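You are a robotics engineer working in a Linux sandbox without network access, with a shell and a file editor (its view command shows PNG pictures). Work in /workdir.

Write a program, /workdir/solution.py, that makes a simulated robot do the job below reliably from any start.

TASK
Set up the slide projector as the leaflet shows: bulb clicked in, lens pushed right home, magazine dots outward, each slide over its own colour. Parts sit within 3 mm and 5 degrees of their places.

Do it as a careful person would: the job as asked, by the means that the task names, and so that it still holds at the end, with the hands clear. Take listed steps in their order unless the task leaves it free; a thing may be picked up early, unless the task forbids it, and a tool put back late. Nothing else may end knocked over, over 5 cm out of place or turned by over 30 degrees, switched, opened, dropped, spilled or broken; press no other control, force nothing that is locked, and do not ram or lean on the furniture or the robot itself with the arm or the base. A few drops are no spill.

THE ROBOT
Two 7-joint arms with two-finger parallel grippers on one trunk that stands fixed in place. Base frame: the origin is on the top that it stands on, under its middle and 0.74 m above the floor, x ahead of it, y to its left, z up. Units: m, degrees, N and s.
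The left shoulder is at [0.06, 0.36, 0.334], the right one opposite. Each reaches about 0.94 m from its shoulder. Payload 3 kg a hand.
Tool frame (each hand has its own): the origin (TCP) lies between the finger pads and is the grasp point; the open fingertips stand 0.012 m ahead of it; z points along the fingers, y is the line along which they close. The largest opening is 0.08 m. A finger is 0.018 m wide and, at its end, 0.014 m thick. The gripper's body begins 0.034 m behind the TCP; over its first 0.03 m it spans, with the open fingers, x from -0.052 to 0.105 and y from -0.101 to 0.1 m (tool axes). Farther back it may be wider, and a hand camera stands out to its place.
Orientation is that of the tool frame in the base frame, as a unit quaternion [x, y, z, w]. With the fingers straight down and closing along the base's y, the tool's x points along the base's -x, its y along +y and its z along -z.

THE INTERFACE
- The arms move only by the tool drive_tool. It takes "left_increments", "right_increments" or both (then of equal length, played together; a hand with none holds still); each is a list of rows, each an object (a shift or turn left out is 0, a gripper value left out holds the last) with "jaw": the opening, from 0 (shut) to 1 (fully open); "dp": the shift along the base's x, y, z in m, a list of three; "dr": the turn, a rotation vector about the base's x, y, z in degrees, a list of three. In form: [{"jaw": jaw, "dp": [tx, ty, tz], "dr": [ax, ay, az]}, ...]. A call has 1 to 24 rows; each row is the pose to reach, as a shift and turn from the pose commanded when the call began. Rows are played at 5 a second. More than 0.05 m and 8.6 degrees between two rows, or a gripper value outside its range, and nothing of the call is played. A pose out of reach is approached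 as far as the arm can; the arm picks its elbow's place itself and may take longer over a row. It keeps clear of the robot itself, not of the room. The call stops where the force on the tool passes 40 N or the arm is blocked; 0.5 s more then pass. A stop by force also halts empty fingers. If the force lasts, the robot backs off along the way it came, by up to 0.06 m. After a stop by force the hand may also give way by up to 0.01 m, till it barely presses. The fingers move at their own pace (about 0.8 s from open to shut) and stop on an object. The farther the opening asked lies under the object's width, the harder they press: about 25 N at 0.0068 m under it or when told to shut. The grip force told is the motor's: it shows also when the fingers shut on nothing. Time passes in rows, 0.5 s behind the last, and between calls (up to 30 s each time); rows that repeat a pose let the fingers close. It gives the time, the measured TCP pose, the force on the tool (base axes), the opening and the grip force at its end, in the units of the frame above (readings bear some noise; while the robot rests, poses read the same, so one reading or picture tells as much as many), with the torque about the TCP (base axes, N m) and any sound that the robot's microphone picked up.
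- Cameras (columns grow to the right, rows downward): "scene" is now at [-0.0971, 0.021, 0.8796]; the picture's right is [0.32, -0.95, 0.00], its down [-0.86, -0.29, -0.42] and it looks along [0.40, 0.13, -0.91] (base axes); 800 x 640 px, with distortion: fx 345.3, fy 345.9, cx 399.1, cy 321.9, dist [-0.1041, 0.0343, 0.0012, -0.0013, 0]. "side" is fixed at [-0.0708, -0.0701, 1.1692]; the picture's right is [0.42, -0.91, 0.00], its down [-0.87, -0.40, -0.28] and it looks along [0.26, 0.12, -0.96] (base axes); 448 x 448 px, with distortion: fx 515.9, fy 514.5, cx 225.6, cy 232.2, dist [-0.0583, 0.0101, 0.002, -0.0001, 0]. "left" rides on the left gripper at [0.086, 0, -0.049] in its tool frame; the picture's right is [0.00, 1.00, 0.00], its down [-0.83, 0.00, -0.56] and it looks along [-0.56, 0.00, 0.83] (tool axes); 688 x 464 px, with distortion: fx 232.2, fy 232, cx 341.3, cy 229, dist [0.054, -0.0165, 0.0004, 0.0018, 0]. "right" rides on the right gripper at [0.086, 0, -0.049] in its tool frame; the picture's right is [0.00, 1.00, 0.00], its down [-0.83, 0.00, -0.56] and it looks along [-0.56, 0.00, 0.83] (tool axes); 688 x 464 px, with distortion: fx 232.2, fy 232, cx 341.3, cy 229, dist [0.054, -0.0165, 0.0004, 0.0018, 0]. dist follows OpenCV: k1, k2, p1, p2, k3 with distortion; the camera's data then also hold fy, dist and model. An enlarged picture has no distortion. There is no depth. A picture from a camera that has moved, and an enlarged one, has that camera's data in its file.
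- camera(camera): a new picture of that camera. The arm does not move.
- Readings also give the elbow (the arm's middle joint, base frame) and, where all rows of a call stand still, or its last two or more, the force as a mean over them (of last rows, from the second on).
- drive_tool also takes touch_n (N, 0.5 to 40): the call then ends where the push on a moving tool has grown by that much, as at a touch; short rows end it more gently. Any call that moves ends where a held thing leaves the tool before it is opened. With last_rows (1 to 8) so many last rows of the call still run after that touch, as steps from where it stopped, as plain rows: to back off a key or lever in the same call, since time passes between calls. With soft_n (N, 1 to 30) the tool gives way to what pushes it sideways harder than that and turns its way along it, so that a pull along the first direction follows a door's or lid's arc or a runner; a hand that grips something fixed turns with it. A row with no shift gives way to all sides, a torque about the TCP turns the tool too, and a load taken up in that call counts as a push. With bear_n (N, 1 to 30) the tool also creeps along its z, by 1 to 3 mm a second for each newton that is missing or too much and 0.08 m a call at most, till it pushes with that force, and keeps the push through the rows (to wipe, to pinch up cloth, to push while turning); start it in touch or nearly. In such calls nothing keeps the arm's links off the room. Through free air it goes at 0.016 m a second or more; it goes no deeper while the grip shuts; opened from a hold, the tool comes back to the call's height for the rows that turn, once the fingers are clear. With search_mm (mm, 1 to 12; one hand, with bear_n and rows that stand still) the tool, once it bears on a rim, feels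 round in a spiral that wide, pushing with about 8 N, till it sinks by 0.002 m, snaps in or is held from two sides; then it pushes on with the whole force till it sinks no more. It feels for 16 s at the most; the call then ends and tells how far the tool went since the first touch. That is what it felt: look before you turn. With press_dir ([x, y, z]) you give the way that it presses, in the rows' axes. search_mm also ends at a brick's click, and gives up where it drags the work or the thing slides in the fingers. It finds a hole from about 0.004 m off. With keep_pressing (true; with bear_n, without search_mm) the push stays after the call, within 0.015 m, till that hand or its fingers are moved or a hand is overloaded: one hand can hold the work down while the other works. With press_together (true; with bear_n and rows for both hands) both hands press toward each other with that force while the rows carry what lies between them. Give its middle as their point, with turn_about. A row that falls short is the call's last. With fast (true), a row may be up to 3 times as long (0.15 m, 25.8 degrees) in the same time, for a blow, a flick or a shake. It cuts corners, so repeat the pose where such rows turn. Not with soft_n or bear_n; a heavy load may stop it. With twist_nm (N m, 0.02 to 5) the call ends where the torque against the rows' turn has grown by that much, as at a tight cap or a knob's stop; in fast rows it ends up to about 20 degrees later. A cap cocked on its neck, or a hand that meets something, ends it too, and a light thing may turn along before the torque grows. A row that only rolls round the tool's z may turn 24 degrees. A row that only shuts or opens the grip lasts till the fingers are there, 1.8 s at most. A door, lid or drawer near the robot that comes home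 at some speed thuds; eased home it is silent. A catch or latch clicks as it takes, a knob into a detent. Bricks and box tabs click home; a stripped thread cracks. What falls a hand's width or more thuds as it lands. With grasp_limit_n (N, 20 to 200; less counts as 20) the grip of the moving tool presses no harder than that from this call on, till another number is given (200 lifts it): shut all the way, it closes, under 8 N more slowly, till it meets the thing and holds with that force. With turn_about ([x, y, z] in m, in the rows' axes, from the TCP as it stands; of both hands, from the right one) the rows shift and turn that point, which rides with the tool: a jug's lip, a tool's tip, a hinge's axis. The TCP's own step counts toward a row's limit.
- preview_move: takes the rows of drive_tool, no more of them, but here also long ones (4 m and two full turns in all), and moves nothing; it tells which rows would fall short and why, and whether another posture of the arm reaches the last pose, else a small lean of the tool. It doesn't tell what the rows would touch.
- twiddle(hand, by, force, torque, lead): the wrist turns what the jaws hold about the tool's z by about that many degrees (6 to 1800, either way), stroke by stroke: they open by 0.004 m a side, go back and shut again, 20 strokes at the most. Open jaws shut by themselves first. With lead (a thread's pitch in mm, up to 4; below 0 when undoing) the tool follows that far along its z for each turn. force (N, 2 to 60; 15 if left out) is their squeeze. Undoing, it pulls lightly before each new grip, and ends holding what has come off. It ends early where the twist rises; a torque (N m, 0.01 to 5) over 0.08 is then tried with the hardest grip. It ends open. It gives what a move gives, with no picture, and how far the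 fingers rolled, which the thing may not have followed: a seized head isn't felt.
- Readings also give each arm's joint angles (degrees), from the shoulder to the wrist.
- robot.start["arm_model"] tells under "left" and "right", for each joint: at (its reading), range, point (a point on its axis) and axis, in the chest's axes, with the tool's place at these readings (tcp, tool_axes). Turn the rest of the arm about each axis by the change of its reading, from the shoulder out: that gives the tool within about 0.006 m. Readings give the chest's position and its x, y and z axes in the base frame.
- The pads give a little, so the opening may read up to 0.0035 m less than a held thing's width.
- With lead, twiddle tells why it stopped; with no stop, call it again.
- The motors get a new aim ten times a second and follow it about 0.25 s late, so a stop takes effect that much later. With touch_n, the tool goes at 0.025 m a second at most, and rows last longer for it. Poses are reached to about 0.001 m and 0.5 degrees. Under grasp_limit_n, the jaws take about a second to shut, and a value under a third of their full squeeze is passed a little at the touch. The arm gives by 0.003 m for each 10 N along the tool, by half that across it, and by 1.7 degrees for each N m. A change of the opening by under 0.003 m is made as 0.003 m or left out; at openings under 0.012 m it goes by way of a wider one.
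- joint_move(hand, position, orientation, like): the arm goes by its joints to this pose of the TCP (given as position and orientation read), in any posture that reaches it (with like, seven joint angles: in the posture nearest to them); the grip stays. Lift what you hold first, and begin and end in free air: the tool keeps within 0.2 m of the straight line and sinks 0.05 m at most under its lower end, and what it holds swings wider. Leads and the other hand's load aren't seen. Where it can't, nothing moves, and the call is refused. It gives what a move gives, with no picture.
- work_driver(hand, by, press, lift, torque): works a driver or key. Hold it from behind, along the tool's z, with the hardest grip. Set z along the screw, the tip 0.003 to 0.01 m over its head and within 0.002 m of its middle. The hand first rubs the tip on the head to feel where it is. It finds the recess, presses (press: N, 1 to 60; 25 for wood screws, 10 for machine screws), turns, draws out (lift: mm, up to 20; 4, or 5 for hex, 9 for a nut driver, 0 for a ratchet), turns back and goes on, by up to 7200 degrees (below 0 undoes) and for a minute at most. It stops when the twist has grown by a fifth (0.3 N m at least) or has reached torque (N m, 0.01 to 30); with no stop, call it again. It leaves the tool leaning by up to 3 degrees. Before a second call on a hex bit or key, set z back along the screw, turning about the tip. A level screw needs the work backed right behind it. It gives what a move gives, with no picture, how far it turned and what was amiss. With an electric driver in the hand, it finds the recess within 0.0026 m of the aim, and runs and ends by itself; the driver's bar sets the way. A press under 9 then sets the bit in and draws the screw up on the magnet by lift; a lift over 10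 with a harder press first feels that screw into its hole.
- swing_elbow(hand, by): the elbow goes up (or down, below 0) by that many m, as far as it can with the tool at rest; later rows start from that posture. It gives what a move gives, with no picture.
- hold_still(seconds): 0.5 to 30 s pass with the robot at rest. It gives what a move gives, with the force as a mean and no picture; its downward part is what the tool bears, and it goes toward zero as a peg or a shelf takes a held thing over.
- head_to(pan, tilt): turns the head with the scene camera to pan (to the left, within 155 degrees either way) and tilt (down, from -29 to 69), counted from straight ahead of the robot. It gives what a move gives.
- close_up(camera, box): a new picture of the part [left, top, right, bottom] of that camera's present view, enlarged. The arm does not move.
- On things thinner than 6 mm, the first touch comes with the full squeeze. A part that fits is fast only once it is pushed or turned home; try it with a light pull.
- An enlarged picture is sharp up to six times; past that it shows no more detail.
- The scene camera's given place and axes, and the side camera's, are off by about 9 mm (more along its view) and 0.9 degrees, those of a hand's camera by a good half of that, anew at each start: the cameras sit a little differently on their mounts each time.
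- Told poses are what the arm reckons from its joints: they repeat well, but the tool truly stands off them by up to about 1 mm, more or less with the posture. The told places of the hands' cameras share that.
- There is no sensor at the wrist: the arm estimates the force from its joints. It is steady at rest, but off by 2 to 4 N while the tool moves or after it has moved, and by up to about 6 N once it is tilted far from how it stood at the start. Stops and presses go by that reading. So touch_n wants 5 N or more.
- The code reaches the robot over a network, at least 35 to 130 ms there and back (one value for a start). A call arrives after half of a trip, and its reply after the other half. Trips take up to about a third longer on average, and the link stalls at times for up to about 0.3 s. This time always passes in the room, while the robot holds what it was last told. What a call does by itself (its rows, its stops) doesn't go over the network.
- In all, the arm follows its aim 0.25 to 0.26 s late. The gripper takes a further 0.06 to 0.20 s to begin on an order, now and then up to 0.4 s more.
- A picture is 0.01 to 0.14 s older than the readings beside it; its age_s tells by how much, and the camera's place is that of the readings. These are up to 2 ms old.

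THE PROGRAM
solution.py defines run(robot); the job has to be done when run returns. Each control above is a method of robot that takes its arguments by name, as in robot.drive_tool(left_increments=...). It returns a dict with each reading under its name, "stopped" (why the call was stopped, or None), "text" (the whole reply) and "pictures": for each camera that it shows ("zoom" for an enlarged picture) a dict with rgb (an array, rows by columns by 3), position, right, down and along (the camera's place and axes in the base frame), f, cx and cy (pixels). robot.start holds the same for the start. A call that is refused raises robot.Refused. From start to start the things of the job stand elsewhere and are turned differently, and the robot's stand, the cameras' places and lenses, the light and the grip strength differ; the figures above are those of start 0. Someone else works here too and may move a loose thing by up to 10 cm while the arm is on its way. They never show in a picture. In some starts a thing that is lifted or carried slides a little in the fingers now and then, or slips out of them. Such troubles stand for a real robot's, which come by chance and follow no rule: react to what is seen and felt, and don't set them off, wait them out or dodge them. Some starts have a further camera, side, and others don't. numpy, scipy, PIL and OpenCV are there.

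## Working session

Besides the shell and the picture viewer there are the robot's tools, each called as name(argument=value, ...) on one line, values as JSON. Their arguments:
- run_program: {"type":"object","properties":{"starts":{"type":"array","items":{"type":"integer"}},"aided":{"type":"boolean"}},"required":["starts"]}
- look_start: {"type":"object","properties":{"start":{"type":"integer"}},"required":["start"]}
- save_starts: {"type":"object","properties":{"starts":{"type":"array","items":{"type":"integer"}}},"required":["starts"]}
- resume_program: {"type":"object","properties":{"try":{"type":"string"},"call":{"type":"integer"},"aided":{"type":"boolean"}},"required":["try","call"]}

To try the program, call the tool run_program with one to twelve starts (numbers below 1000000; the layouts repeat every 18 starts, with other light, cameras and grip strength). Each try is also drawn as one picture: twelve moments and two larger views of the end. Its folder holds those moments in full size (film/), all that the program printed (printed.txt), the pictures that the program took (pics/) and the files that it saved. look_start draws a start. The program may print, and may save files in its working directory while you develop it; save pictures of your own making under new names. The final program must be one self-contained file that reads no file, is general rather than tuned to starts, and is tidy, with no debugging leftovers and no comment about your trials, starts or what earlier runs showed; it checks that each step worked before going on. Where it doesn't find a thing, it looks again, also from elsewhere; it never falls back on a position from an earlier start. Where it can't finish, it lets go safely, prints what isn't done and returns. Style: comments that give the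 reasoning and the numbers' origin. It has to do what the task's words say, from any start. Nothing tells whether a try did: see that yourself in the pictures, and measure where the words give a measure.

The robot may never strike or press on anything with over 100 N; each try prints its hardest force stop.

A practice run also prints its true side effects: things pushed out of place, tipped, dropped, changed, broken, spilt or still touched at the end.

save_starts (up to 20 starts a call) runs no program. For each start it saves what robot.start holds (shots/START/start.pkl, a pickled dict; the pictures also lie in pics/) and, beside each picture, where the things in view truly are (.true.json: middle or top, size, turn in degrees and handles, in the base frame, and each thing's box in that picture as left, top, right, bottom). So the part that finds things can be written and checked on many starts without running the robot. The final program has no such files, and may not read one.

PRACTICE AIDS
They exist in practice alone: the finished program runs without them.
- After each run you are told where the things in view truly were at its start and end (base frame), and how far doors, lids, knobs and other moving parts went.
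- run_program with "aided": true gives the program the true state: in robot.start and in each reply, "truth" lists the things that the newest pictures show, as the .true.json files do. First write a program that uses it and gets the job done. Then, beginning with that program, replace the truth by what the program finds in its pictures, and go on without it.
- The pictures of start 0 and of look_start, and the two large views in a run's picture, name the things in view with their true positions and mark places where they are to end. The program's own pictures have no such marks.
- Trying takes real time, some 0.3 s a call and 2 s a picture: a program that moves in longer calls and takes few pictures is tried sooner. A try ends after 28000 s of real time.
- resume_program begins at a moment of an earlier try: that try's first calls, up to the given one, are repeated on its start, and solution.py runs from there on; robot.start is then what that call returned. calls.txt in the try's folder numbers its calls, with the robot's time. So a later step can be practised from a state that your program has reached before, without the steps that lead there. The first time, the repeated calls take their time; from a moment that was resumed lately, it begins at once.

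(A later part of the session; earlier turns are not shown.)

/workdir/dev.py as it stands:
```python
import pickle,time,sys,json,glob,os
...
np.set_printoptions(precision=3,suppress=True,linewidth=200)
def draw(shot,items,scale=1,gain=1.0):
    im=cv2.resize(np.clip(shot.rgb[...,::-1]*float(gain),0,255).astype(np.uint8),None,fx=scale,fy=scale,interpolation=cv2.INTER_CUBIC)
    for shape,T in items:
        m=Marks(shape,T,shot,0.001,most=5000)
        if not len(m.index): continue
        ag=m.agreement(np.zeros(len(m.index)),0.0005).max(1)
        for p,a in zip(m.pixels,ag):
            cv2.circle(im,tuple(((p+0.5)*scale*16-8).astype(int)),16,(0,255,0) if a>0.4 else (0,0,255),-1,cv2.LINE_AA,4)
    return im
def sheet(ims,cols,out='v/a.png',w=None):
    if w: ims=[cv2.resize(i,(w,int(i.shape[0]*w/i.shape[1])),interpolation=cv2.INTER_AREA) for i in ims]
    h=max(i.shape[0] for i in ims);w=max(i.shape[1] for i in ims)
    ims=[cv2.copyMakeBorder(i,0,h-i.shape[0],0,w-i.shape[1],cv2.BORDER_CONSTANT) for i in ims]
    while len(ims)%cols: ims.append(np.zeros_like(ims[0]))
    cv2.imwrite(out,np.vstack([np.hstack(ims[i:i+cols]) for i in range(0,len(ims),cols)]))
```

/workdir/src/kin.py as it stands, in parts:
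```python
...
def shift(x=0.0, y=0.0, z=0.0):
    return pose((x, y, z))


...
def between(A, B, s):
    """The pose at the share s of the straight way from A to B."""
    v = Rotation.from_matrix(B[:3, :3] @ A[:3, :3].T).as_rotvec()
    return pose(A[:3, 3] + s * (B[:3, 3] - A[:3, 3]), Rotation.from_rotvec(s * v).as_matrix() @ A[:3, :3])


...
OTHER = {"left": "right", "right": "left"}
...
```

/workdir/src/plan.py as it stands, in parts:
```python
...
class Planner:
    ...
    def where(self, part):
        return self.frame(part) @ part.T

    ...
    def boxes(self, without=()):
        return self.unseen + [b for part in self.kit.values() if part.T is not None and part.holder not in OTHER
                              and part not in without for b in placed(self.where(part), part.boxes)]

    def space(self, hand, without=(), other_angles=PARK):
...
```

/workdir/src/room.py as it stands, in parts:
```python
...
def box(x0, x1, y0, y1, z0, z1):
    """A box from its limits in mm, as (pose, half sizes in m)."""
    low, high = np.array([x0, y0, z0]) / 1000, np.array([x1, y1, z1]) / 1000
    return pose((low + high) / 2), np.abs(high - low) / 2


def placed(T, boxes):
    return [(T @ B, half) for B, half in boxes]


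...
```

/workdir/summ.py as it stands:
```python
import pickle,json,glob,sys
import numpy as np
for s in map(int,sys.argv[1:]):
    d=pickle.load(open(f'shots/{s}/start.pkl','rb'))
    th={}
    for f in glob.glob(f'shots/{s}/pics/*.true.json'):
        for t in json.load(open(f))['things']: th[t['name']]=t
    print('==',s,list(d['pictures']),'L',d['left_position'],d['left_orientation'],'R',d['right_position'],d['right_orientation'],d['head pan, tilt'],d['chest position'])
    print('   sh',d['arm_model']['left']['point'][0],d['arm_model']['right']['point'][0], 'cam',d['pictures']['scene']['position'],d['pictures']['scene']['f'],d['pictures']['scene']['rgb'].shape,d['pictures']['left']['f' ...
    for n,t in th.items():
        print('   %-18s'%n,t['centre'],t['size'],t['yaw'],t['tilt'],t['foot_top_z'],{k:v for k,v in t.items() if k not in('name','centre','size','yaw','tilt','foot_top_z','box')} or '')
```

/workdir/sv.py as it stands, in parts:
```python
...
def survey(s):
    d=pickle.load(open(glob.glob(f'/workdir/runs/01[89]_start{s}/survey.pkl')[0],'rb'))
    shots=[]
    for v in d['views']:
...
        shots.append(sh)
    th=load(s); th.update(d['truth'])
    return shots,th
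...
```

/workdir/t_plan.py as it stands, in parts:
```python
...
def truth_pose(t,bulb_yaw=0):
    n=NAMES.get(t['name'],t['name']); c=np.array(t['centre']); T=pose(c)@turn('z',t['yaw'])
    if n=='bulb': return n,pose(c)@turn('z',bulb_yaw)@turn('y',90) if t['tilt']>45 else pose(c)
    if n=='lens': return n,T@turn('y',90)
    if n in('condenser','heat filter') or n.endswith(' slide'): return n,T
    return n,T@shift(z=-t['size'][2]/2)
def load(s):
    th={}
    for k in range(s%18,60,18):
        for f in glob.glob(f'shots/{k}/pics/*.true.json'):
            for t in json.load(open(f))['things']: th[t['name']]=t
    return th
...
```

```bash
cd /workdir && cat src/job.py devtail.py x5.py t_plan.py sv.py
```

```text
# ---------------------------------------------------------------- doing the job
TOUCH = 8  # N; twice the error of the force reading, and half of what shoves the projector along the table
FOUND = 0.42  # of a part's edges; true fits find a half or more, false ones a third or less


def moved_solids(T, solids):
    return [np.column_stack([n, planes[:, 3] - n @ T[:3, 3]]) for planes in solids for n in [planes[:, :3] @ T[:3, :3].T]]


class Job(Planner):
    def travel(self, hand, goal):
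        rig = self.rig
        way = self.space(hand, (), rig.angles(OTHER[hand])).route(rig.angles(hand), goal, self.hull(hand))
        if way is None:
            raise Setback(f"the {hand} arm finds no way")
        for corner in way:
            rig.swing(hand, corner)

    def park(self, hand):
        if np.abs(self.rig.angles(hand) - PARK).max() > 15:
            self.travel(hand, PARK)

    def visit(self, hand, visit, opening=None):
        """Go to where a visit begins. It counts as a failure until it has been seen through."""
        rig = self.rig
        self.failures.append((hand, visit.poses[-1]))
        if opening and opening < rig.width(hand):
            rig.jaws(hand, opening)
        self.travel(hand, visit.angles)
        if opening and opening > rig.width(hand) + 0.002:
            rig.jaws(hand, opening)
        if len(visit.poses) > 1 and not rig.can_reach(hand, visit.poses[1:]):
            raise Setback(f"the {hand} arm would come too near the robot")

    def screens(self, part):
        """What may hide this part."""
        here = self.where(part)[:3, 3]
        return [solid for other in self.kit.values() if other is not part and other.T is not None
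                for T in [self.where(other)] if np.linalg.norm(T[:3, 3] - here) < 0.3
                for solid in moved_solids(T, other.shape.solids)]

    def look(self, hand, part, spread, reach, around=None, axes=None):
        """Fit a part to a new picture by this hand's camera: its pose, and the share of its edges found."""
        self.rig.rest()
        T = self.where(part)
        shot = self.rig.shot(hand, corners(placed(T, part.boxes)) if around is None else around)
        return fit(part.shape, T, [shot], spread, reach, self.screens(part), axes)[:2]

    def move(self, hand, poses, step=0.02, **options):
        trouble = self.rig.glide(hand, poses, step, **options)
        if trouble:
            raise Setback(f"the {hand} hand didn't get there: {trouble}")

    def withdraw(self, hand):
        """Draw the open fingers straight back, slowly at first."""
        tool = self.rig.tool(hand)
        self.rig.glide(hand, [tool @ shift(z=-back) for back in (0.003, 0.008, 0.015, 0.025, HOVER)])

    def grasp(self, hand, part, T, grip, visit):
        """From the visit's first pose, close the fingers on the part, which was seen at T."""
        rig = self.rig
        hold, opening = visit.choice
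        tool = T @ hold
        try:
            self.move(hand, [tool @ shift(z=-0.06)])
            self.move(hand, [tool], 0.005, touch_n=TOUCH)
            rig.jaws(hand, 0)
            # The pads give by up to 3.5 mm; on a slide, by one.
            if not max(grip.width - 0.004, 0.001) < rig.width(hand) < grip.width + 0.002:
                rig.jaws(hand, opening)
                raise Setback(f"the fingers missed the {part.name}")
        except Setback:
            rig.glide(hand, [tool @ shift(z=-HOVER)], 0.01)
            raise
        self.failures.pop()
        part.holder, part.T, part.width = hand, inv(hold), grip.width

    def pick(self, part):
        rig = self.rig
        for _ in range(4):
            cost, hand, grip, visit = self.plan_pick(part)
            if hand is None:
                raise Setback(f"no hand can get at the {part.name}")
            print("  pick", part.name, hand, "grip", [g is grip for g in part.grips].index(True), "cost %.1f" % cost, visit.choice[1], visit.angles.round())
            self.park(OTHER[hand])
            self.visit(hand, visit, visit.choice[1])
            T, found = self.look(hand, part, [0.006, 0.006, 0.0007, 0.3, 0.3, 4], 0.012)
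            if found < FOUND:
                raise Setback(f"the {part.name} isn't where it was")
            distance, angle = apart(T, self.where(part))
            self.note(part, T, part.holder)
            if distance < 0.006 and angle < 5:
                break
            self.failures.pop()
        else:
            raise Setback(f"the {part.name} doesn't stay where it is")
        self.grasp(hand, part, T, grip, visit)
        self.move(hand, [shift(z=up) @ rig.tool(hand) for up in (0.002, 0.006, 0.06)], 0.01)

    def check_hold(self, part):
        """See how the part lies in the fingers. It can slide between the pads, and swing about their line."""
        hand = part.holder
        self.rig.rest()
        T, found = self.look(hand, part, [0.002, 0.0003, 0.002, 1, 3, 1], 0.005, axes=self.rig.tool(hand))
        if found < FOUND:
            raise Setback(f"the {part.name} has slipped")
        distance, angle = apart(T, self.where(part))
        if distance > 0.0012 or angle > 1.7:
            self.note(part, T, hand)

    def hand_over(self, part):
        rig, giver, taker = self.rig, part.holder, OTHER[part.holder]
        cost, grip, give, take = self.plan_handover(part)
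        if grip is None:
            raise Setback(f"the {part.name} can't be passed on")
        print("  pass", part.name, "to", taker, "grip", [g is grip for g in part.grips].index(True), "cost %.1f" % cost, give.angles.round(), take.angles.round())
        self.park(taker)
        self.visit(giver, give)
        self.check_hold(part)
        self.visit(taker, take, take.choice[1])
        T, found = self.look(taker, part, [0.0015] * 3 + [1.5] * 3, 0.005)
        if found < FOUND:
            raise Setback(f"the {taker} hand doesn't see the {part.name}")
        width = part.width
        self.grasp(taker, part, T, grip, take)
        self.failures.pop()
        rig.jaws(giver, width + 0.008)
        self.withdraw(giver)

    def check_home(self, hand, part, near):
        """Measure the part's home anew, as a whole or near the seat, which is what the hand has to hit."""
        home = part.home
        around = corners(placed(self.where(home) @ pose(part.seat[:3, 3]), [box(-70, 70, -70, 70, -35, 10)])) if near else None
        spread = [0.001, 0.001, 0.0005, 0.1, 0.1, 0.2] if near else [0.003, 0.003, 0.0007, 0.1, 0.1, 1]
        T, found = self.look(hand, home, spread, 0.003 if near else 0.007, around)
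        if found > FOUND:
            self.note(home, T, home.holder)
        elif not near:
            raise Setback(f"the {home.name} isn't where it was")

    def put_in(self, part):
        rig = self.rig
        for _ in range(4):
            self.check_hold(part)
            hand = part.holder
            visit = self.seat_visit(hand, part, part.T, part.width)
            if visit.cost < 9 or visit.cost < HANDOVER_COST + self.plan_handover(part)[0]:
                break
            self.hand_over(part)
        else:
            raise Setback(f"no hand can put the {part.name} in")
        print("  seat", part.name, hand, "cost %.1f" % visit.cost, visit.angles.round())
        self.park(OTHER[hand])
        self.visit(hand, visit)
        self.check_hold(part)
        self.check_home(hand, part, False)
        self.move(hand, self.entry_poses(part, visit.choice, part.T)[:-1], 0.005, touch_n=TOUCH)
        self.check_hold(part)
        self.check_home(hand, part, True)
        *_, near, seated = self.entry_poses(part, visit.choice, part.T)
        way = unit(seated[:3, 3] - near[:3, 3])
        rig.glide(hand, [near, near, shift(*way * 0.005) @ seated], 0.003, touch_n=TOUCH)
        short = (seated[:3, 3] - rig.tool(hand)[:3, 3]) @ way
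        print("   short %.1f" % (short * 1000), rig.read[hand + "_force"], (rig.tool(hand)[:3, 3] - seated[:3, 3]) * 1000)
        if short > 0.003:
            rig.glide(hand, [near], 0.005)
            raise Setback(f"the {part.name} doesn't go in")
        if part.name == "bulb":
            rig.glide(hand, [shift(*way * 0.014) @ rig.tool(hand)], 0.001, touch_n=22)
            print("   short %.1f" % ((seated[:3, 3] - rig.tool(hand)[:3, 3]) @ way * 1000))
        self.failures.pop()
        rig.jaws(hand, part.width + part.play)
        part.holder, part.T = part.home, part.seat @ turn("z", round(yaw_of(visit.choice)))
        self.withdraw(hand)
        T, found = self.look(hand, part, [0.002, 0.002, 0.002, 2, 2, 2], 0.006)
        print("   seated off", apart(T, self.where(part)))


# ================================================================ development harness
import pickle, time, sys
np.set_printoptions(precision=3, suppress=True, linewidth=200)
NAMES = {'slide projector': 'projector', 'condenser lens': 'condenser', 'lamp house cover': 'cover', 'projection lens': 'lens', 'slide magazine': 'magazine', 'projector bulb': 'bulb'}
COUNT = [0]
_fit = fit
def overlay(shot, shape, T, screens):
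    im = np.ascontiguousarray(shot.rgb[..., ::-1])
    m = Marks(shape, T, shot, 0.001, screens, most=5000)
    if len(m.index):
        for p, a in zip(m.pixels, m.agreement(np.zeros(len(m.index)), 0.0005).max(1)):
            cv2.circle(im, tuple((p * 16).astype(int)), 16, (0, 255, 0) if a > 0.4 else (0, 0, 255), -1, cv2.LINE_AA, 4)
    return im
def truth_pose(t, bulb_yaw=0):
    n = NAMES.get(t['name'], t['name']); c = np.array(t['centre']); T = pose(c) @ turn('z', t['yaw'])
    if n == 'bulb': return n, pose(c) @ turn('z', bulb_yaw) @ turn('y', 90) if t['tilt'] > 45 else pose(c)
    if n == 'lens': return n, T @ turn('y', 90)
    if n in ('condenser', 'heat filter') or n.endswith(' slide'): return n, T
    return n, T @ shift(z=-t['size'][2] / 2)
class DevJob(Job):
    def look(self, hand, part, spread, reach, around=None, axes=None):
        global fit
        def logged(shape, T0, shots, spread, reach, screens=(), axes=None, **k):
            T, found, share = _fit(shape, T0, shots, spread, reach, screens, axes, **k)
            COUNT[0] += 1
            name = 'f%03d_%s' % (COUNT[0], part.name.replace(' ', '_'))
            cv2.imwrite(name + '.jpg', overlay(shots[0], shape, T, screens))
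            s = shots[0]
            pickle.dump(dict(jpg=cv2.imencode('.png', s.rgb)[1], f=s.f, centre=s.centre, pose=s.pose, own=s.screens, T0=T0, T=T, spread=spread, reach=reach, screens=screens, axes=axes, part=part.name), open(name + '.pkl', 'wb'))
            A = pose(T0[:3, 3]) if axes is None else axes
            D = inv(A) @ T @ inv(T0) @ A
            tr = [truth_pose(t)[1][:3, 3] for t in self.rig.read.get('truth', []) if NAMES.get(t['name'], t['name']) == part.name]
            print('   ', name, 'found %.2f share %.2f' % (found, share), 'moved', (D[:3, 3] * 1000).round(1), Rotation.from_matrix(D[:3, :3]).as_rotvec(degrees=True).round(1), 'vs truth', ((T[:3, 3] - tr[0]) * 1000).round(1) if tr else '')
            return T, found, share
        fit = logged
        try: return Job.look(self, hand, part, spread, reach, around, axes)
        finally: fit = _fit
import re
_do = Rig.do
SKIP = re.compile(r'^(left_|right_|chest|head pan|time:|stops so far|(left|right) joints allow)')
def do(self, control, **a):
    try: r = _do(self, control, **a)
    except Setback as e:
        print('      > REFUSED', control, e, self.angles(a['hand']).round() if 'hand' in a else '', np.round(a.get('like', 0))); raise
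    if control == 'joint_move' and np.abs(self.angles(a['hand']) - a['like']).max() > 8: print('      > unlike', (self.angles(a['hand']) - a['like']).round())
    if control not in ('close_up', 'preview_move'):
        for l in r.get('text', '').split('\n'):
            if l and not SKIP.match(l):
                print('      >', control, '%.1f' % r.get('time', 0), l.replace('the force on the tool changed by as much as was asked', 'TOUCH').replace("; the commanded pose now lies on the row's line, as far along as the tool got", '')[:200])
    return r
Rig.do = do
def resumed(robot, start):
    """A rig for a resumed try: lens data from the saved start."""
    robot.start['pictures'] = {k: dict(v, rgb=np.zeros(v['shape'], np.uint8)) for k, v in start['lens'].items()}
    rig = Rig(robot); rig.mount = {k: np.array(v) for k, v in start['mount'].items()}; rig.rested = False
    return rig
LAYOUT = %LAYOUT%
def run(robot):
    rig = Rig(robot); job = DevJob(rig)
    proj = [t for t in robot.start['truth'] if t['name'] == 'slide projector']
    th = min(LAYOUT.values(), key=lambda l: np.abs(np.array(l['slide projector']['centre']) - proj[0]['centre']).sum())
    for t in th.values():
        n, T = truth_pose(t, th['projector bulb'].get('azimuth', 0)); job.kit[n].T = T
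    K = job.kit
    K['glass rack'].T = shift(z=-0.03) @ between(K['condenser'].T, K['heat filter'].T, 0.5)
    K['slide rack'].T = shift(z=-0.029) @ K['green slide'].T
    t0 = time.time()
    for h in OTHER: print('calibrated', h, rig.calibrate(h))
    for part in job.steps:
        print('==', part.name, 'time', rig.read['time'], 'real %.0f' % (time.time() - t0))
        try:
            job.pick(part); job.put_in(part)
        except Setback as s:
            print('SETBACK', s)
            break
from dev import *
for f in ('rig','kit','plan'): exec(open(f'/workdir/src/{f}.py').read())
NAMES={'slide projector':'projector','condenser lens':'condenser','lamp house cover':'cover','projection lens':'lens','slide magazine':'magazine','projector bulb':'bulb'}
def truth_pose(t,bulb_yaw=0):
    n=NAMES.get(t['name'],t['name']); c=np.array(t['centre']); T=pose(c)@turn('z',t['yaw'])
    if n=='bulb': return n,pose(c)@turn('z',bulb_yaw)@turn('y',90) if t['tilt']>45 else pose(c)
    if n=='lens': return n,T@turn('y',90)
    if n in('condenser','heat filter') or n.endswith(' slide'): return n,T
    return n,T@shift(z=-t['size'][2]/2)
def load(s):
    th={}
    for k in range(s%18,60,18):
        for f in glob.glob(f'shots/{k}/pics/*.true.json'):
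            for t in json.load(open(f))['things']: th[t['name']]=t
    return th
class FakeRig:
    def __init__(s): s.q={h:PARK for h in OTHER}; s.w={h:.08 for h in OTHER}
    def angles(s,h): return s.q[h]
    def width(s,h): return s.w[h]
    def tool(s,h): return tool_pose(h,s.q[h])
def gi(p,g): return [x is g for x in p.grips].index(True)
def simulate(P,p):
    t=time.time(); c,h,g,v=P.plan_pick(p)
    if h is None: return 99,'NO PICK %.1fs'%(time.time()-t)
    out='%-5s g%d w%.0f pick %.1f tot %.1f (%.1fs)'%(h,gi(p,g),g.width*1000,v.cost,c,time.time()-t)
    p.holder,p.T,p.width=h,inv(v.choice[0]),g.width; P.rig.w[h]=g.width
    for _ in range(3):
        sv=P.seat_visit(p.holder,p,p.T,p.width)
        if sv.cost<9: break
        t=time.time(); c2,g,give,take=P.plan_handover(p)
        if sv.cost<HANDOVER_COST+c2: break
        if g is None: c=99; out+=' NO HANDOVER'; break
        out+=' -> g%d c %.1f give %.1f take %.1f (%.1fs)'%(gi(p,g),c2,give.cost,take.cost,time.time()-t)
        p.holder,p.T,p.width=OTHER[p.holder],inv(take.choice[0]),g.width; P.rig.w[p.holder]=g.width
    return c,out+' seat %.1f'%sv.cost+(' FLIP' if sv.poses and 'slide' in p.name and sv.choice[0,0]<0 else '')
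if __name__=='__main__':
  thr=float(os.environ.get('THR',0))
  for s in map(int,sys.argv[1:]):
    P=Planner(FakeRig()); th=load(s); az=json.load(open('az.json')).get(str(s))
    for t in th.values():
        n,T=truth_pose(t,az or 0); P.kit[n].T=T
    K=P.kit
    if K['condenser'].T is not None and K['heat filter'].T is not None: K['glass rack'].T=shift(z=-0.03)@between(K['condenser'].T,K['heat filter'].T,0.5)
    K['slide rack'].T=shift(z=-0.029)@K['green slide'].T
    print('==',s,'missing',[n for n,p in P.kit.items() if p.T is None],'proj yaw',th['slide projector']['yaw'])
    for p in P.steps:
        if p.T is not None and (p.name!='bulb' or az is not None):
            c,out=simulate(P,p)
            if c>thr or p.name=='bulb': print('  %-12s'%p.name,out)
        p.holder,p.T=p.home,p.seat
from dev import *
for f in ('rig','kit'): exec(open(f'/workdir/src/{f}.py').read())
from t_plan import truth_pose, NAMES, load
def tobox(p):
    R=p[:3,:3].T; half=-(p[:3,3]+p[3:,3])/2; c=R@((p[3:,3]-p[:3,3])/2)
    return pose(c,R),half
def survey(s):
    d=pickle.load(open(glob.glob(f'/workdir/runs/01[89]_start{s}/survey.pkl')[0],'rb'))
    shots=[]
    for v in d['views']:
        sh=Shot(dict(rgb=cv2.imdecode(v['png'],1),f=v['f'],cx=v['centre'][0],cy=v['centre'][1]),v['pose']); sh.boxes=[tobox(p) for p in v['screens']]; sh.balls=v['balls']; sh.camera=v['camera']
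        shots.append(sh)
    th=load(s); th.update(d['truth'])
    return shots,th
if __name__=='__main__':
    shots,th=survey(int(sys.argv[1]))
    cv2.imwrite('v/a.png',shots[0].rgb[...,::-1])
    sheet([s.rgb[...,::-1] for s in shots[1:]],2,'v/b.png',800)
```

```bash
cd /workdir; cat t17.py t20.py t16.py; cat az.json; ls runs | tail -30
```

```text
from sv import *
ST=pickle.load(open('scene_true.pkl','rb'))
def moved_solids(T, solids):
    return [np.column_stack([n, planes[:, 3] - n @ T[:3, 3]]) for planes in solids for n in [planes[:, :3] @ T[:3, :3].T]]
STANCE={'bulb':mm(z=14)@turn('y',90),'lens':mm(z=26)@turn('y',90),'condenser':mm(z=30),'heat filter':mm(z=30)}
order=['leaflet','projector','cover','magazine','lens','red slide','blue slide','yellow slide','green slide','heat filter','white slide','condenser','bulb','lamp block']
for s in map(int,sys.argv[1:]):
    shots,th=survey(s); shots[0].pose=ST[s]; kit,_=make_kit()
    tr=dict(truth_pose(t) for t in th.values())
    L=[Colours(sh) for sh in shots]; R=[l.table() for l in L]
    for l in L: l.cover(FRAME_BOXES)
    screens=[]; print('==',s)
    for n in order:
        p=kit[n]; stance=STANCE.get(n,mm(z=29) if 'slide' in n else SAME); res=[]; t0=time.time()
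        for k,(sh,l) in enumerate(zip(shots,L)):
            for m,T in l.candidates(p.shape,stance,R[k]):
                if m<0.3: continue
                big=n=='leaflet'
                T2,f,share=fit(p.shape,T,[sh],[.015,.015,.001,.1,.1,4] if big else [.004,.004,.003 if n=='lens' else .001,5 if n=='lens' else .5,5 if n=='lens' else .5,6],0.02 if big else 0.006,screens,blur=0.0006)
                d=np.linalg.norm(T2[:3,3]-tr[n][:3,3])*1000 if n in tr else -1
                res.append((m*m*f,m,f,share,k,d,T2,np.linalg.norm(T[:3,3]-T2[:3,3])*1000))
        res.sort(key=lambda r:-r[0])
        good=[r for r in res if 0<=r[5]<15]; bad=[r for r in res if not 0<=r[5]<15]
        fmt=lambda r:'v%d m%.2f f%.2f s%.2f d%.0f'%(r[4],r[1],r[2],r[3],r[5])
        g0=[r for r in good if r[4]==0][:1]+[r for r in good if r[4]>0][:1]
        print('%-12s'%n,'%.1fs'%(time.time()-t0),'OK ' if good and res[0] is good[0] else '!!!',' | '.join(map(fmt,g0)),'  BAD',' | '.join(map(fmt,[r for r in bad if r[4]==0][:1]+[r for r in bad if r[4]>0][:1])), '' if not good or n in('bulb','lens') else 'yaw %.1f'%((yaw_of(good[0][6])-yaw_of(tr[n])+90)%180-90),flush=True)
        if good:
            screens+=moved_solids(good[0][6],p.shape.solids)
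            for l in L: l.cover(placed(good[0][6],p.boxes),0.008 if n=='leaflet' else 0.002)
            if n=='bulb': a=good[0][6][:3,2]; print('AZ',s%18,round(np.degrees(np.arctan2(a[1],a[0]))))
    if len(sys.argv)==2: sheet([(sh.rgb[...,::-1]*(0.35+0.65*(r>l.covered))[...,None]).astype(np.uint8) for sh,r,l in zip(shots,R,L)],2,w=900)
import re,collections
L=open('o1.txt').read().split('\n')+open('o2.txt').read().split('\n')
G=collections.defaultdict(list);B=collections.defaultdict(list)
for l in L:
    if l.startswith('=='): s=l[3:]; continue
    if l.startswith('AZ'): print(l,end='; '); continue
    if not l: continue
    n=l[:12].strip(); g,b=l.split('BAD')
    for part,D in ((g,G),(b,B)):
        for m in re.finditer(r'v(\d) m([\d.]+) f([\d.]+) s([\d.]+) d(-?\d+)',part):
            if D is B and 0<=int(m[5])<60: continue
            D[n,m[1]!='0'].append((float(m[2]),float(m[3]),float(m[4]),s))
print()
for k in G:
    print(k,len(G[k]),'low m',sorted(G[k])[:3],'low f',sorted(G[k],key=lambda r:r[1])[:2]); 
    if B[k]: print('      BAD',sorted(B[k],key=lambda r:-r[0]**2*r[1])[:3])
from sv import *
ST=pickle.load(open('scene_true.pkl','rb'))
for s in range(36,54):
    shots,th=survey(s); sh=shots[0]
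    rng=np.random.default_rng(0); F=feet_shape(); sp=[.005,.005,.009,.55,.55,.55]
    for k in range(12):
        T0=shift(*(rng.normal(size=2)*0.015*(k>0)))
        T,f,share=fit(F,T0,[sh_ for sh_ in [Shot(dict(rgb=sh.rgb,f=sh.f,cx=sh.centre[0],cy=sh.centre[1]),sh.pose)]],sp,0.025,axes=T0@sh.pose,blur=0.0007)
        if f>0.6: break
    P=inv(T)@sh.pose
    pts=np.array([[.55,.5,0],[.55,-.5,0],[.3,0,0.05],[.15,.3,0]])
    sh.pose=ST[s]; px=sh.project(pts); sh.pose=P
    print(s,k,'%.2f'%f,[((sh.on_level(p,q[2])-q)[:2]*1000).round(1).tolist() for p,q in zip(px,pts)])
{"0": -17, "1": 167, "2": 86, "3": 78, "4": -128, "5": -73, "6": -68, "8": 53, "9": 165, "10": 55, "11": -161, "12": -147, "13": 9, "14": 92, "15": 140, "16": -178, "17": -150, "7": 75}009_start0
009_start13
010_start5
011_start5
012_start5
013_start5
014_start5
015_start5
016_start5
017_start13
018_start36
018_start37
018_start38
018_start39
018_start40
018_start41
018_start42
018_start43
018_start44
019_start45
019_start46
019_start47
019_start48
019_start49
019_start50
019_start51
019_start52
019_start53
020_start13
021_start13
```

View /workdir/start0/pics/000_scene.png

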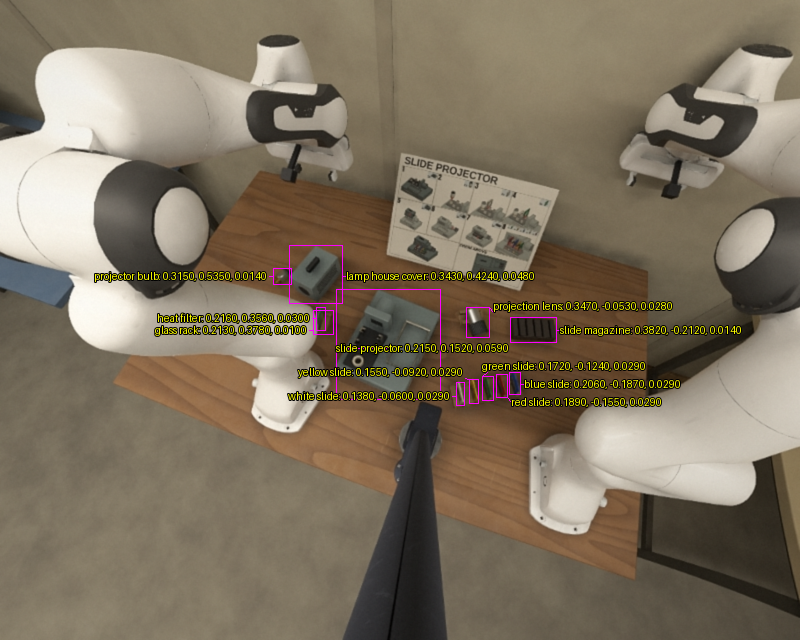

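```bash
cd /workdir && cat dev.py show.py mont.py x7.py t12.py; OMP_NUM_THREADS=1 python3 sv.py 41; python3 summ.py 5 | head -40
```

```text
import pickle,time,sys,json,glob,os
for f in ('head','kin','room','edges','parts','search'): exec(open(f'/workdir/src/{f}.py').read())
np.set_printoptions(precision=3,suppress=True,linewidth=200)
def draw(shot,items,scale=1,gain=1.0):
    im=cv2.resize(np.clip(shot.rgb[...,::-1]*float(gain),0,255).astype(np.uint8),None,fx=scale,fy=scale,interpolation=cv2.INTER_CUBIC)
    for shape,T in items:
        m=Marks(shape,T,shot,0.001,most=5000)
        if not len(m.index): continue
        ag=m.agreement(np.zeros(len(m.index)),0.0005).max(1)
        for p,a in zip(m.pixels,ag):
            cv2.circle(im,tuple(((p+0.5)*scale*16-8).astype(int)),16,(0,255,0) if a>0.4 else (0,0,255),-1,cv2.LINE_AA,4)
    return im
def sheet(ims,cols,out='v/a.png',w=None):
    if w: ims=[cv2.resize(i,(w,int(i.shape[0]*w/i.shape[1])),interpolation=cv2.INTER_AREA) for i in ims]
    h=max(i.shape[0] for i in ims);w=max(i.shape[1] for i in ims)
    ims=[cv2.copyMakeBorder(i,0,h-i.shape[0],0,w-i.shape[1],cv2.BORDER_CONSTANT) for i in ims]
    while len(ims)%cols: ims.append(np.zeros_like(ims[0]))
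    cv2.imwrite(out,np.vstack([np.hstack(ims[i:i+cols]) for i in range(0,len(ims),cols)]))
import sys,re
skip=re.compile(r'^(left_|right_|chest|head pan|time:|stops so far|stopped in row|, 0\.33)')
for l in open(sys.argv[1]+'/printed.txt'):
    l=l.rstrip()
    if skip.match(l): continue
    l=re.sub(r'np\.float64\(([-\d.e]+)\)',lambda m:'%.4g'%float(m.group(1)),l)
    l=l.replace('the force on the tool changed by as much as was asked','TOUCH').replace("; the commanded pose now lies on the row's line, as far along as the tool got",'')
    print(l[:230])
import sys,cv2,numpy as np
# mont.py out cols width files...
out,cols,w=sys.argv[1],int(sys.argv[2]),int(sys.argv[3])
ims=[]
for f in sys.argv[4:]:
    im=cv2.imread(f); im=cv2.resize(im,(w,int(im.shape[0]*w/im.shape[1])),interpolation=cv2.INTER_AREA)
    cv2.putText(im,f.split('/')[-1][:-4],(4,16),0,0.5,(0,255,255),1); ims.append(im)
h=max(i.shape[0] for i in ims)
ims=[np.vstack([i,np.zeros((h-i.shape[0],w,3),np.uint8)]) for i in ims]
while len(ims)%cols: ims.append(np.zeros_like(ims[0]))
cv2.imwrite(out,np.vstack([np.hstack(ims[i:i+cols]) for i in range(0,len(ims),cols)]))
def run(robot):
    rig = Rig(robot); job = DevJob(rig); out = {'truth': {t['name']: t for t in robot.start['truth']}, 'views': []}
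    job.unseen = [box(420, 800, -500, 500, 0, 268), box(50, 650, -700, 700, 0, 120)]
    do0 = rig.do
    def do(c, **a):
        r = do0(c, **a)
        for t in r.get('truth', []): out['truth'].setdefault(t['name'], t)
        return r
    rig.do = do
    for h in OTHER: job.park(h)
    m0 = dict(rig.mount); rig.rest()
    for h in OTHER:
        ok = rig.calibrate(h); D = inv(m0[h]) @ rig.mount[h]
        if not ok: print('calibration failed', h)
    rig.do('head_to', pan=0, tilt=66)
    def keep(c):
        s = rig.overview(c)
        out['views'].append(dict(camera=c, png=cv2.imencode('.png', s.rgb)[1], f=s.f, centre=s.centre, pose=s.pose, screens=s.screens, balls=s.balls))
    keep('scene')
    for a in (-65, -5, 55):
        job.travel('left', np.array([a, -15, 0, 135, 0, 60, -180.])); keep('left')
    pickle.dump(out, open('survey.pkl', 'wb'))
from sv import *
st=pickle.load(open('shots/0/start.pkl','rb'))
def mount(st,h): return inv(pose(st[h+'_position'],Rotation.from_quat(st[h+'_orientation']).as_matrix()))@told_pose(st['pictures'][h])
for k in (0,1,5,10,20): 
    s_=pickle.load(open(f'shots/{k}/start.pkl','rb')); print(k,[mount(s_,h)[:3,3]*1000 for h in OTHER], s_['pictures']['left']['f'],s_['pictures']['scene']['f'])
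M=mount(st,'left')
for s in range(36,54):
    d=glob.glob(f'runs/01[89]_start{s}')[0]; fs=sorted(glob.glob(d+'/pics/*zoom.png'))[:4]
    for hand,ff in zip(OTHER,(fs[:2],fs[2:])):
        shots=[]
        for f in ff:
            j=json.load(open(f[:-3]+'json')); j['rgb']=cv2.imread(f)[...,::-1]; shots.append(Shot(j,M))
        out=[]
        for back in (0,-0.008,0.008):
            T0=M@shift(z=back)@inv(M)
            T,found,_=fit(fingers_shape(0.0799),T0,shots,[0.005]*3+[0.4]*3,0.009,axes=T0@M)
            T,found,_=fit(fingers_shape(0.0799),T,shots,[0.002]*3+[0.3]*3,0.0008,blur=0.0001)
            D=inv(M)@inv(T)@M
            out.append('%.2f %s %s'%(found,(D[:3,3]*1000).round(1),Rotation.from_matrix(D[:3,:3]).as_rotvec(degrees=True).round(1)))
        print(s,hand,' | '.join(out))
== 5 ['scene', 'right', 'left', 'side'] L [0.6497, 0.1557, 0.2934] [-0.001, 1.0, 0.0, 0.0] R [0.5356, -0.3879, 0.3554] [0.0, 1.0, 0.0, -0.001] [-3.6, 60.5] [-0.0, -0.0001, 0.3339]
   sh [0.06, 0.36, 0.0] [0.06, -0.36, 0.0] cam [-0.0878 -0.0046  0.8848] 391.3 (640, 800, 3) 232.2 (464, 688, 3)
   slide projector    [0.253, -0.03, 0.059] [0.25, 0.19, 0.118] 4.0 0 [0.0, 0.118] 
   condenser lens     [0.205, 0.253, 0.03] [0.01, 0.052, 0.052] -115.0 0 [0.004, 0.056] 
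   heat filter        [0.186, 0.213, 0.03] [0.005, 0.052, 0.052] -115.0 0 [0.004, 0.056] 
   lamp house cover   [0.393, 0.203, 0.048] [0.124, 0.08, 0.096] -77.0 0 [0.0, 0.096] 
   projection lens    [0.518, -0.281, 0.023] [0.072, 0.046, 0.046] 64.0 0 [0.0, 0.046] 
   slide magazine     [0.409, -0.422, 0.014] [0.118, 0.058, 0.028] -63.0 0 [0.0, 0.028] 
   red slide          [0.268, -0.293, 0.029] [0.003, 0.05, 0.05] -93.0 0 [0.004, 0.054] 
   white slide        [0.272, -0.186, 0.029] [0.003, 0.05, 0.05] -93.0 0 [0.004, 0.054] 
   blue slide         [0.266, -0.329, 0.029] [0.003, 0.05, 0.05] -93.0 0 [0.004, 0.054] 
   yellow slide       [0.271, -0.222, 0.029] [0.003, 0.05, 0.05] -93.0 0 [0.004, 0.054] 
   green slide        [0.269, -0.257, 0.029] [0.003, 0.05, 0.05] -93.0 0 [0.004, 0.054] 
   projector bulb     [0.39, 0.379, 0.014] [0.028, 0.028, 0.057] 172.0 90 [0.0, 0.028] 
   leaflet            [0.627, 0.027, 0.133] [0.42, 0.193, 0.265] -95.0 0 [0.0, 0.265] 
   lens cradle        [0.425, -0.225, 0.008] [0.072, 0.044, 0.016] -90.0 0 [0.0, 0.016] 
```

View /workdir/v/a.png

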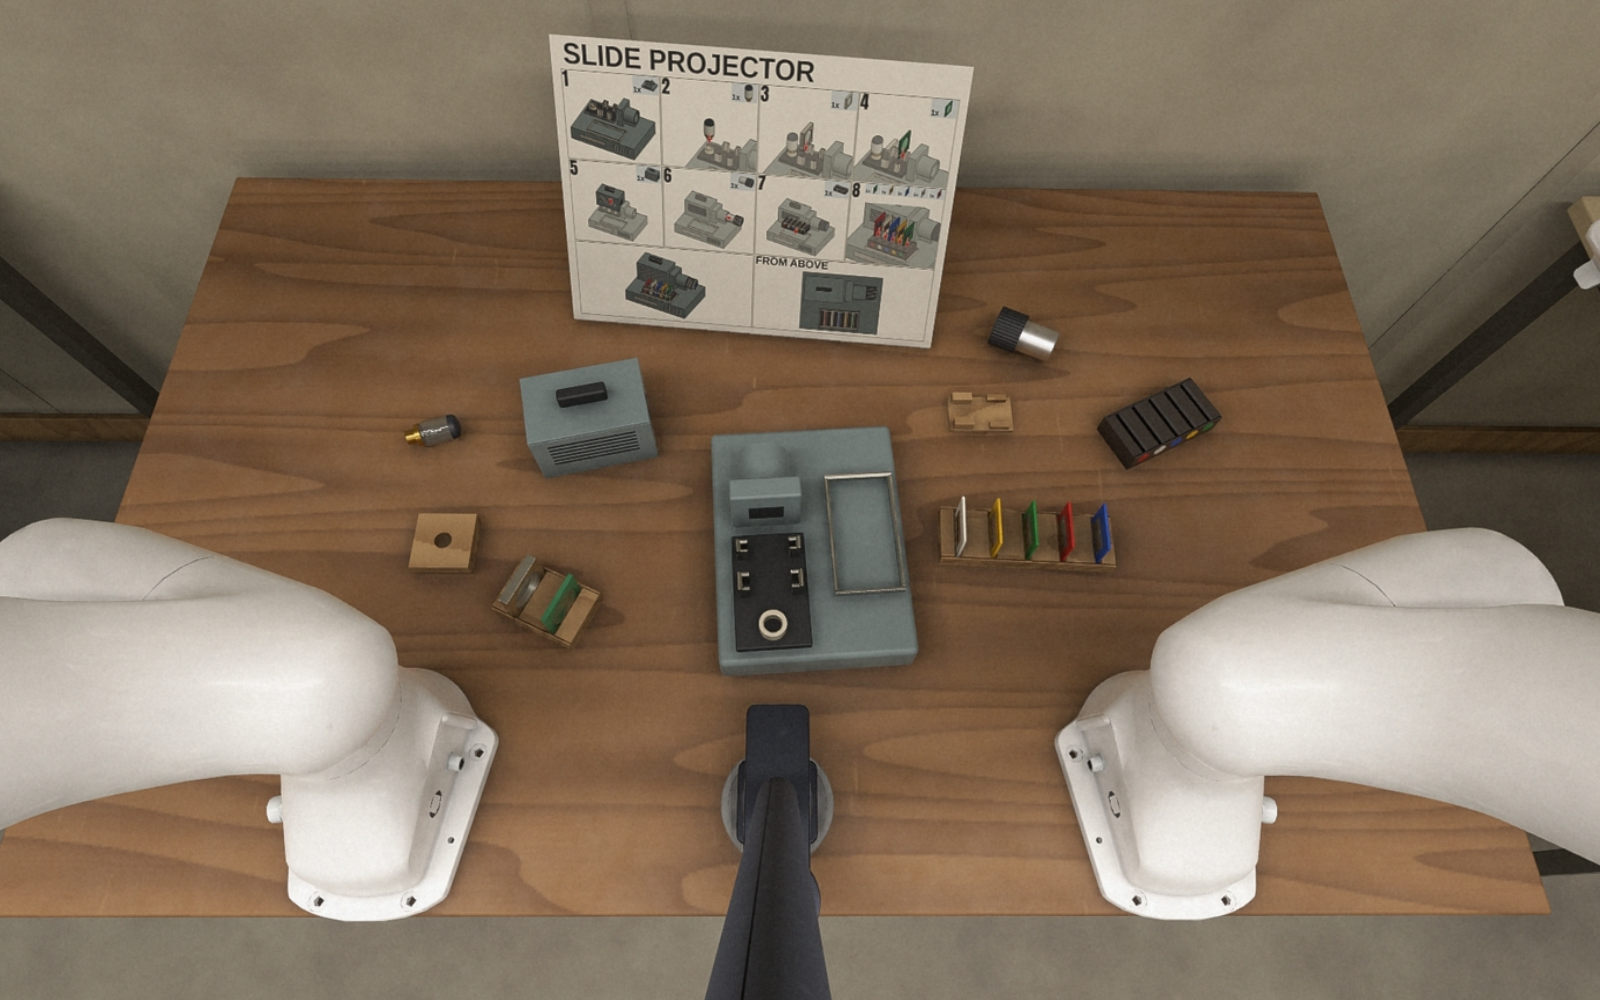

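View /workdir/v/b.png

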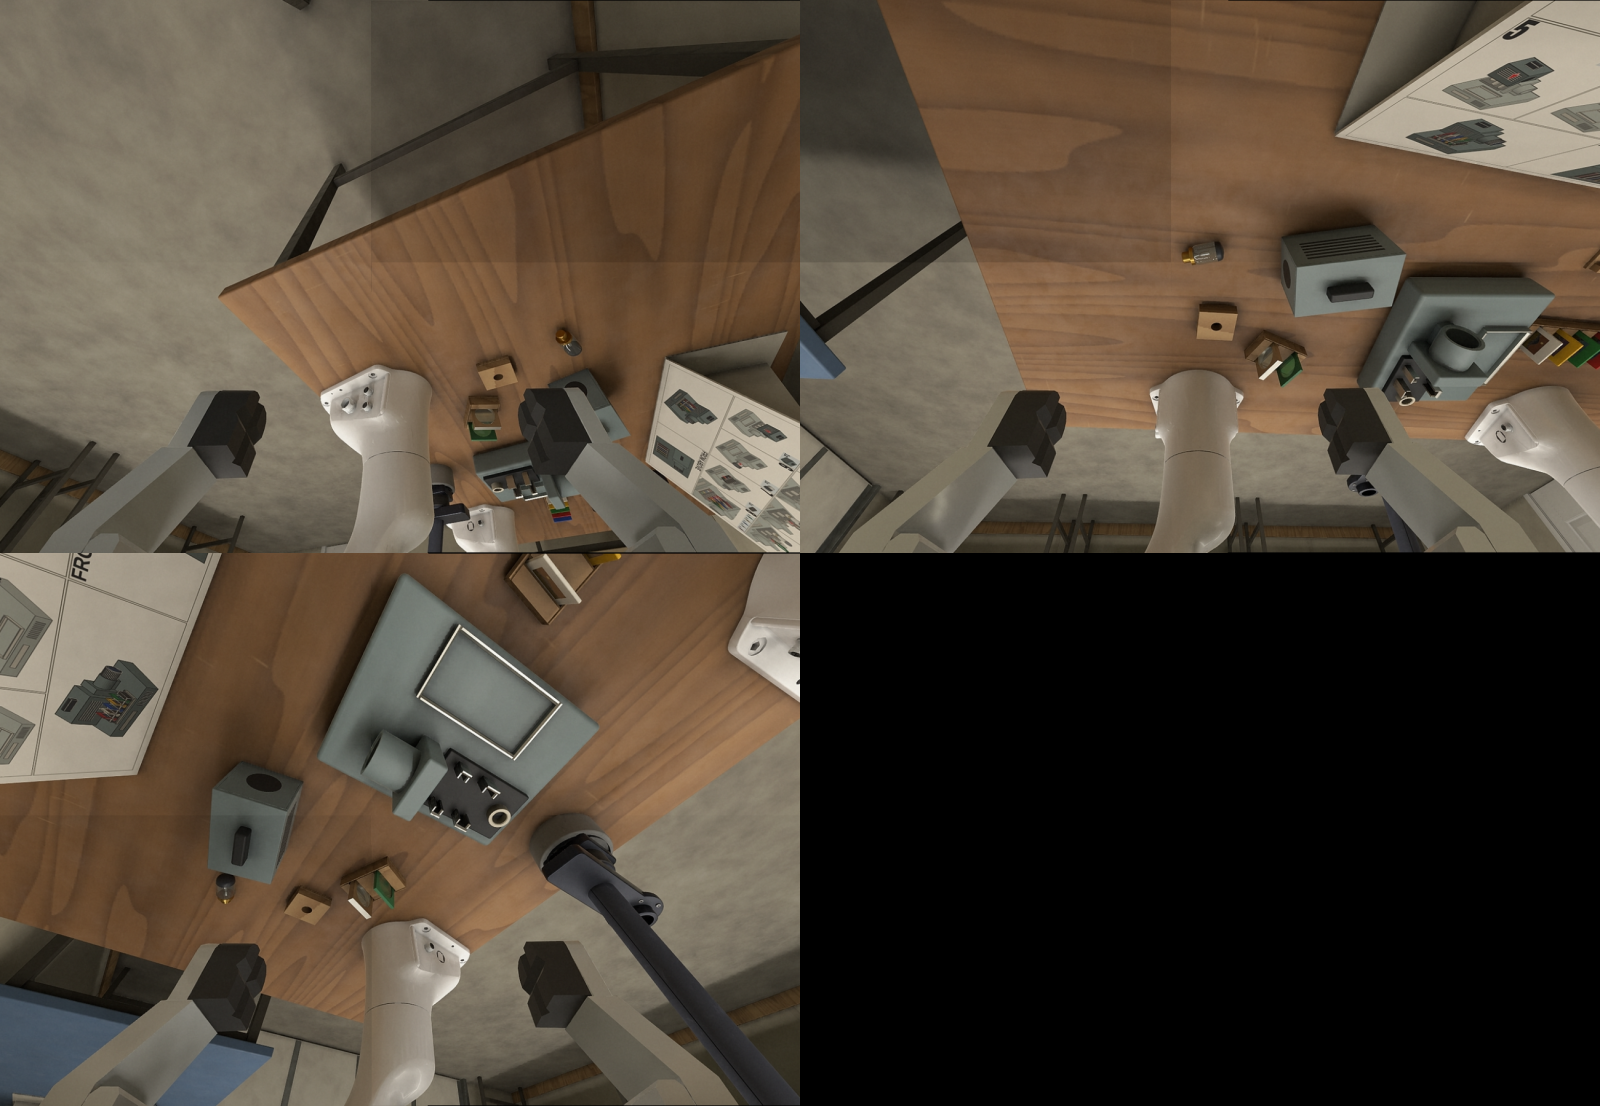

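```bash
cd /workdir && python3 - <<'E'
import re
s=open('t_plan.py').read()
s=s.replace("""    if K['condenser'].T is not None and K['heat filter'].T is not None: K['glass rack'].T=shift(z=-0.03)@between(K['condenser'].T,K['heat filter'].T,0.5)
    K['slide rack'].T=shift(z=-0.029)@K['green slide'].T
""","")
s=s.replace("n,T=truth_pose(t,az or 0); P.kit[n].T=T","n,T=truth_pose(t,az or 0)\n        if n in P.kit: P.kit[n].T=T")
s=s.replace("for p in P.steps:\n","for p in P.steps[:int(os.environ.get('N',11))]:\n")
open('t_plan.py','w').write(s)
s=open('src/plan.py').read()
s=s.replace("""        return self.unseen + [b for part in self.kit.values() if part.T is not None and part.holder not in OTHER
                              and part not in without for b in placed(self.where(part), part.boxes)]
""","""        known = [part for part in self.kit.values() if part.T is not None and part.holder not in OTHER]
        return self.unseen + self.racks() + [b for part in known if part not in without for b in placed(self.where(part), part.boxes)]

    def racks(self):
        \"\"\"The stretch of rack about each slide or glass that still stands in one.\"\"\"
        return [b for part in self.steps if part.racked and part.holder is None and part.T is not None and part.T[2, 2] > 0.9
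                for b in placed(shift(z=-part.T[2, 3]) @ part.T, [box(-24, 24, -32, 32, 0, 20)])]
""")
open('src/plan.py','w').write(s)
E
python3 summ.py 0 | grep -i -E "rack|block|cradle"; for k in 1 2 3 4 6; do python3 summ.py $k | grep -i -E "rack|block|cradle"; done
python3 - <<'E'
import sys; sys.path.insert(0,'/workdir')
from t_plan import *
AZ=json.load(open('az.json'))
for s in range(18):
    th=load(s); b=th.get('projector bulb'); 
    if not b:
        import sv; th=sv.survey(s+36)[1]; b=th.get('projector bulb')
    d=np.array(b['centre'][:2])-[.06,.36]
    print(s,b['centre'],'r %.0f'%(np.linalg.norm(d)*1000),'dir %.0f'%np.degrees(np.arctan2(d[1],d[0])),'az',AZ[str(s)],th.get('lamp block',{}).get('centre'),th.get('glass rack',{}).get('centre'))
E
```

```text
   glass rack         [0.213, 0.378, 0.01] [0.09, 0.06, 0.02] -82.0 0 [0.0, 0.02] 
   lamp block         [0.21, 0.495, 0.01] [0.06, 0.06, 0.019] -90.0 0 [0.0, 0.019] 
   lens cradle        [0.425, -0.225, 0.008] [0.072, 0.044, 0.016] -90.0 0 [0.0, 0.016] 
   slide rack         [0.25, -0.31, 0.009] [0.18, 0.059, 0.018] -71.0 0 [0.0, 0.018] 
   glass rack         [0.255, 0.222, 0.01] [0.09, 0.06, 0.02] -93.0 0 [0.0, 0.02] 
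   lamp block         [0.26, 0.545, 0.01] [0.06, 0.06, 0.019] -90.0 0 [0.0, 0.019] 
   lens cradle        [0.425, -0.025, 0.008] [0.072, 0.044, 0.016] -90.0 0 [0.0, 0.016] 
   glass rack         [0.191, 0.428, 0.01] [0.09, 0.06, 0.02] -85.0 0 [0.0, 0.02] 
   glass rack         [0.2, 0.33, 0.01] [0.09, 0.06, 0.02] -57.0 0 [0.0, 0.02] 
   lamp block         [0.271, 0.46, 0.01] [0.06, 0.06, 0.019] -121.0 0 [0.0, 0.019] 
   lens cradle        [0.425, -0.425, 0.008] [0.072, 0.044, 0.016] -90.0 0 [0.0, 0.016] 
   slide rack         [0.268, -0.483, 0.009] [0.18, 0.059, 0.018] -85.0 0 [0.0, 0.018] 
0 [0.315, 0.535, 0.014] r 309 dir 34 az -17 [0.21, 0.495, 0.01] [0.213, 0.378, 0.01]
1 [0.176, 0.28, 0.014] r 141 dir -35 az 167 None [0.255, 0.222, 0.01]
2 [0.107, 0.464, 0.014] r 114 dir 66 az 86 [0.26, 0.545, 0.01] [0.191, 0.428, 0.01]
3 [0.336, 0.467, 0.014] r 296 dir 21 az 78 [0.271, 0.46, 0.01] [0.2, 0.33, 0.01]
4 [0.331, 0.445, 0.014] r 284 dir 17 az -128 None [0.213, 0.226, 0.01]
5 [0.39, 0.379, 0.014] r 331 dir 3 az -73 None None
6 [0.111, 0.185, 0.014] r 182 dir -74 az -68 None None
7 [0.035, 0.508, 0.014] r 150 dir 100 az 75 None [0.29, 0.344, 0.01]
8 [0.136, 0.537, 0.014] r 193 dir 67 az 53 [0.26, 0.545, 0.01] [0.269, 0.387, 0.01]
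9 [0.139, 0.213, 0.014] r 167 dir -62 az 165 None None
10 [0.325, 0.581, 0.014] r 345 dir 40 az 55 [0.26, 0.495, 0.01] [0.194, 0.375, 0.01]
11 [0.143, 0.565, 0.014] r 221 dir 68 az -161 [0.209, 0.559, 0.01] [0.232, 0.437, 0.01]
12 [0.168, 0.221, 0.014] r 176 dir -52 az -147 None [0.274, 0.193, 0.01]
13 [0.062, 0.238, 0.014] r 122 dir -89 az 9 None [0.239, 0.095, 0.01]
14 [0.079, 0.241, 0.014] r 121 dir -81 az 92 None None
15 [0.144, 0.446, 0.014] r 120 dir 46 az 140 [0.26, 0.445, 0.01] [0.329, 0.337, 0.01]
16 [0.059, 0.484, 0.014] r 124 dir 90 az -178 [0.21, 0.495, 0.01] [0.226, 0.372, 0.01]
17 [0.079, 0.202, 0.014] r 159 dir -83 az -150 None [0.316, 0.234, 0.01]
```

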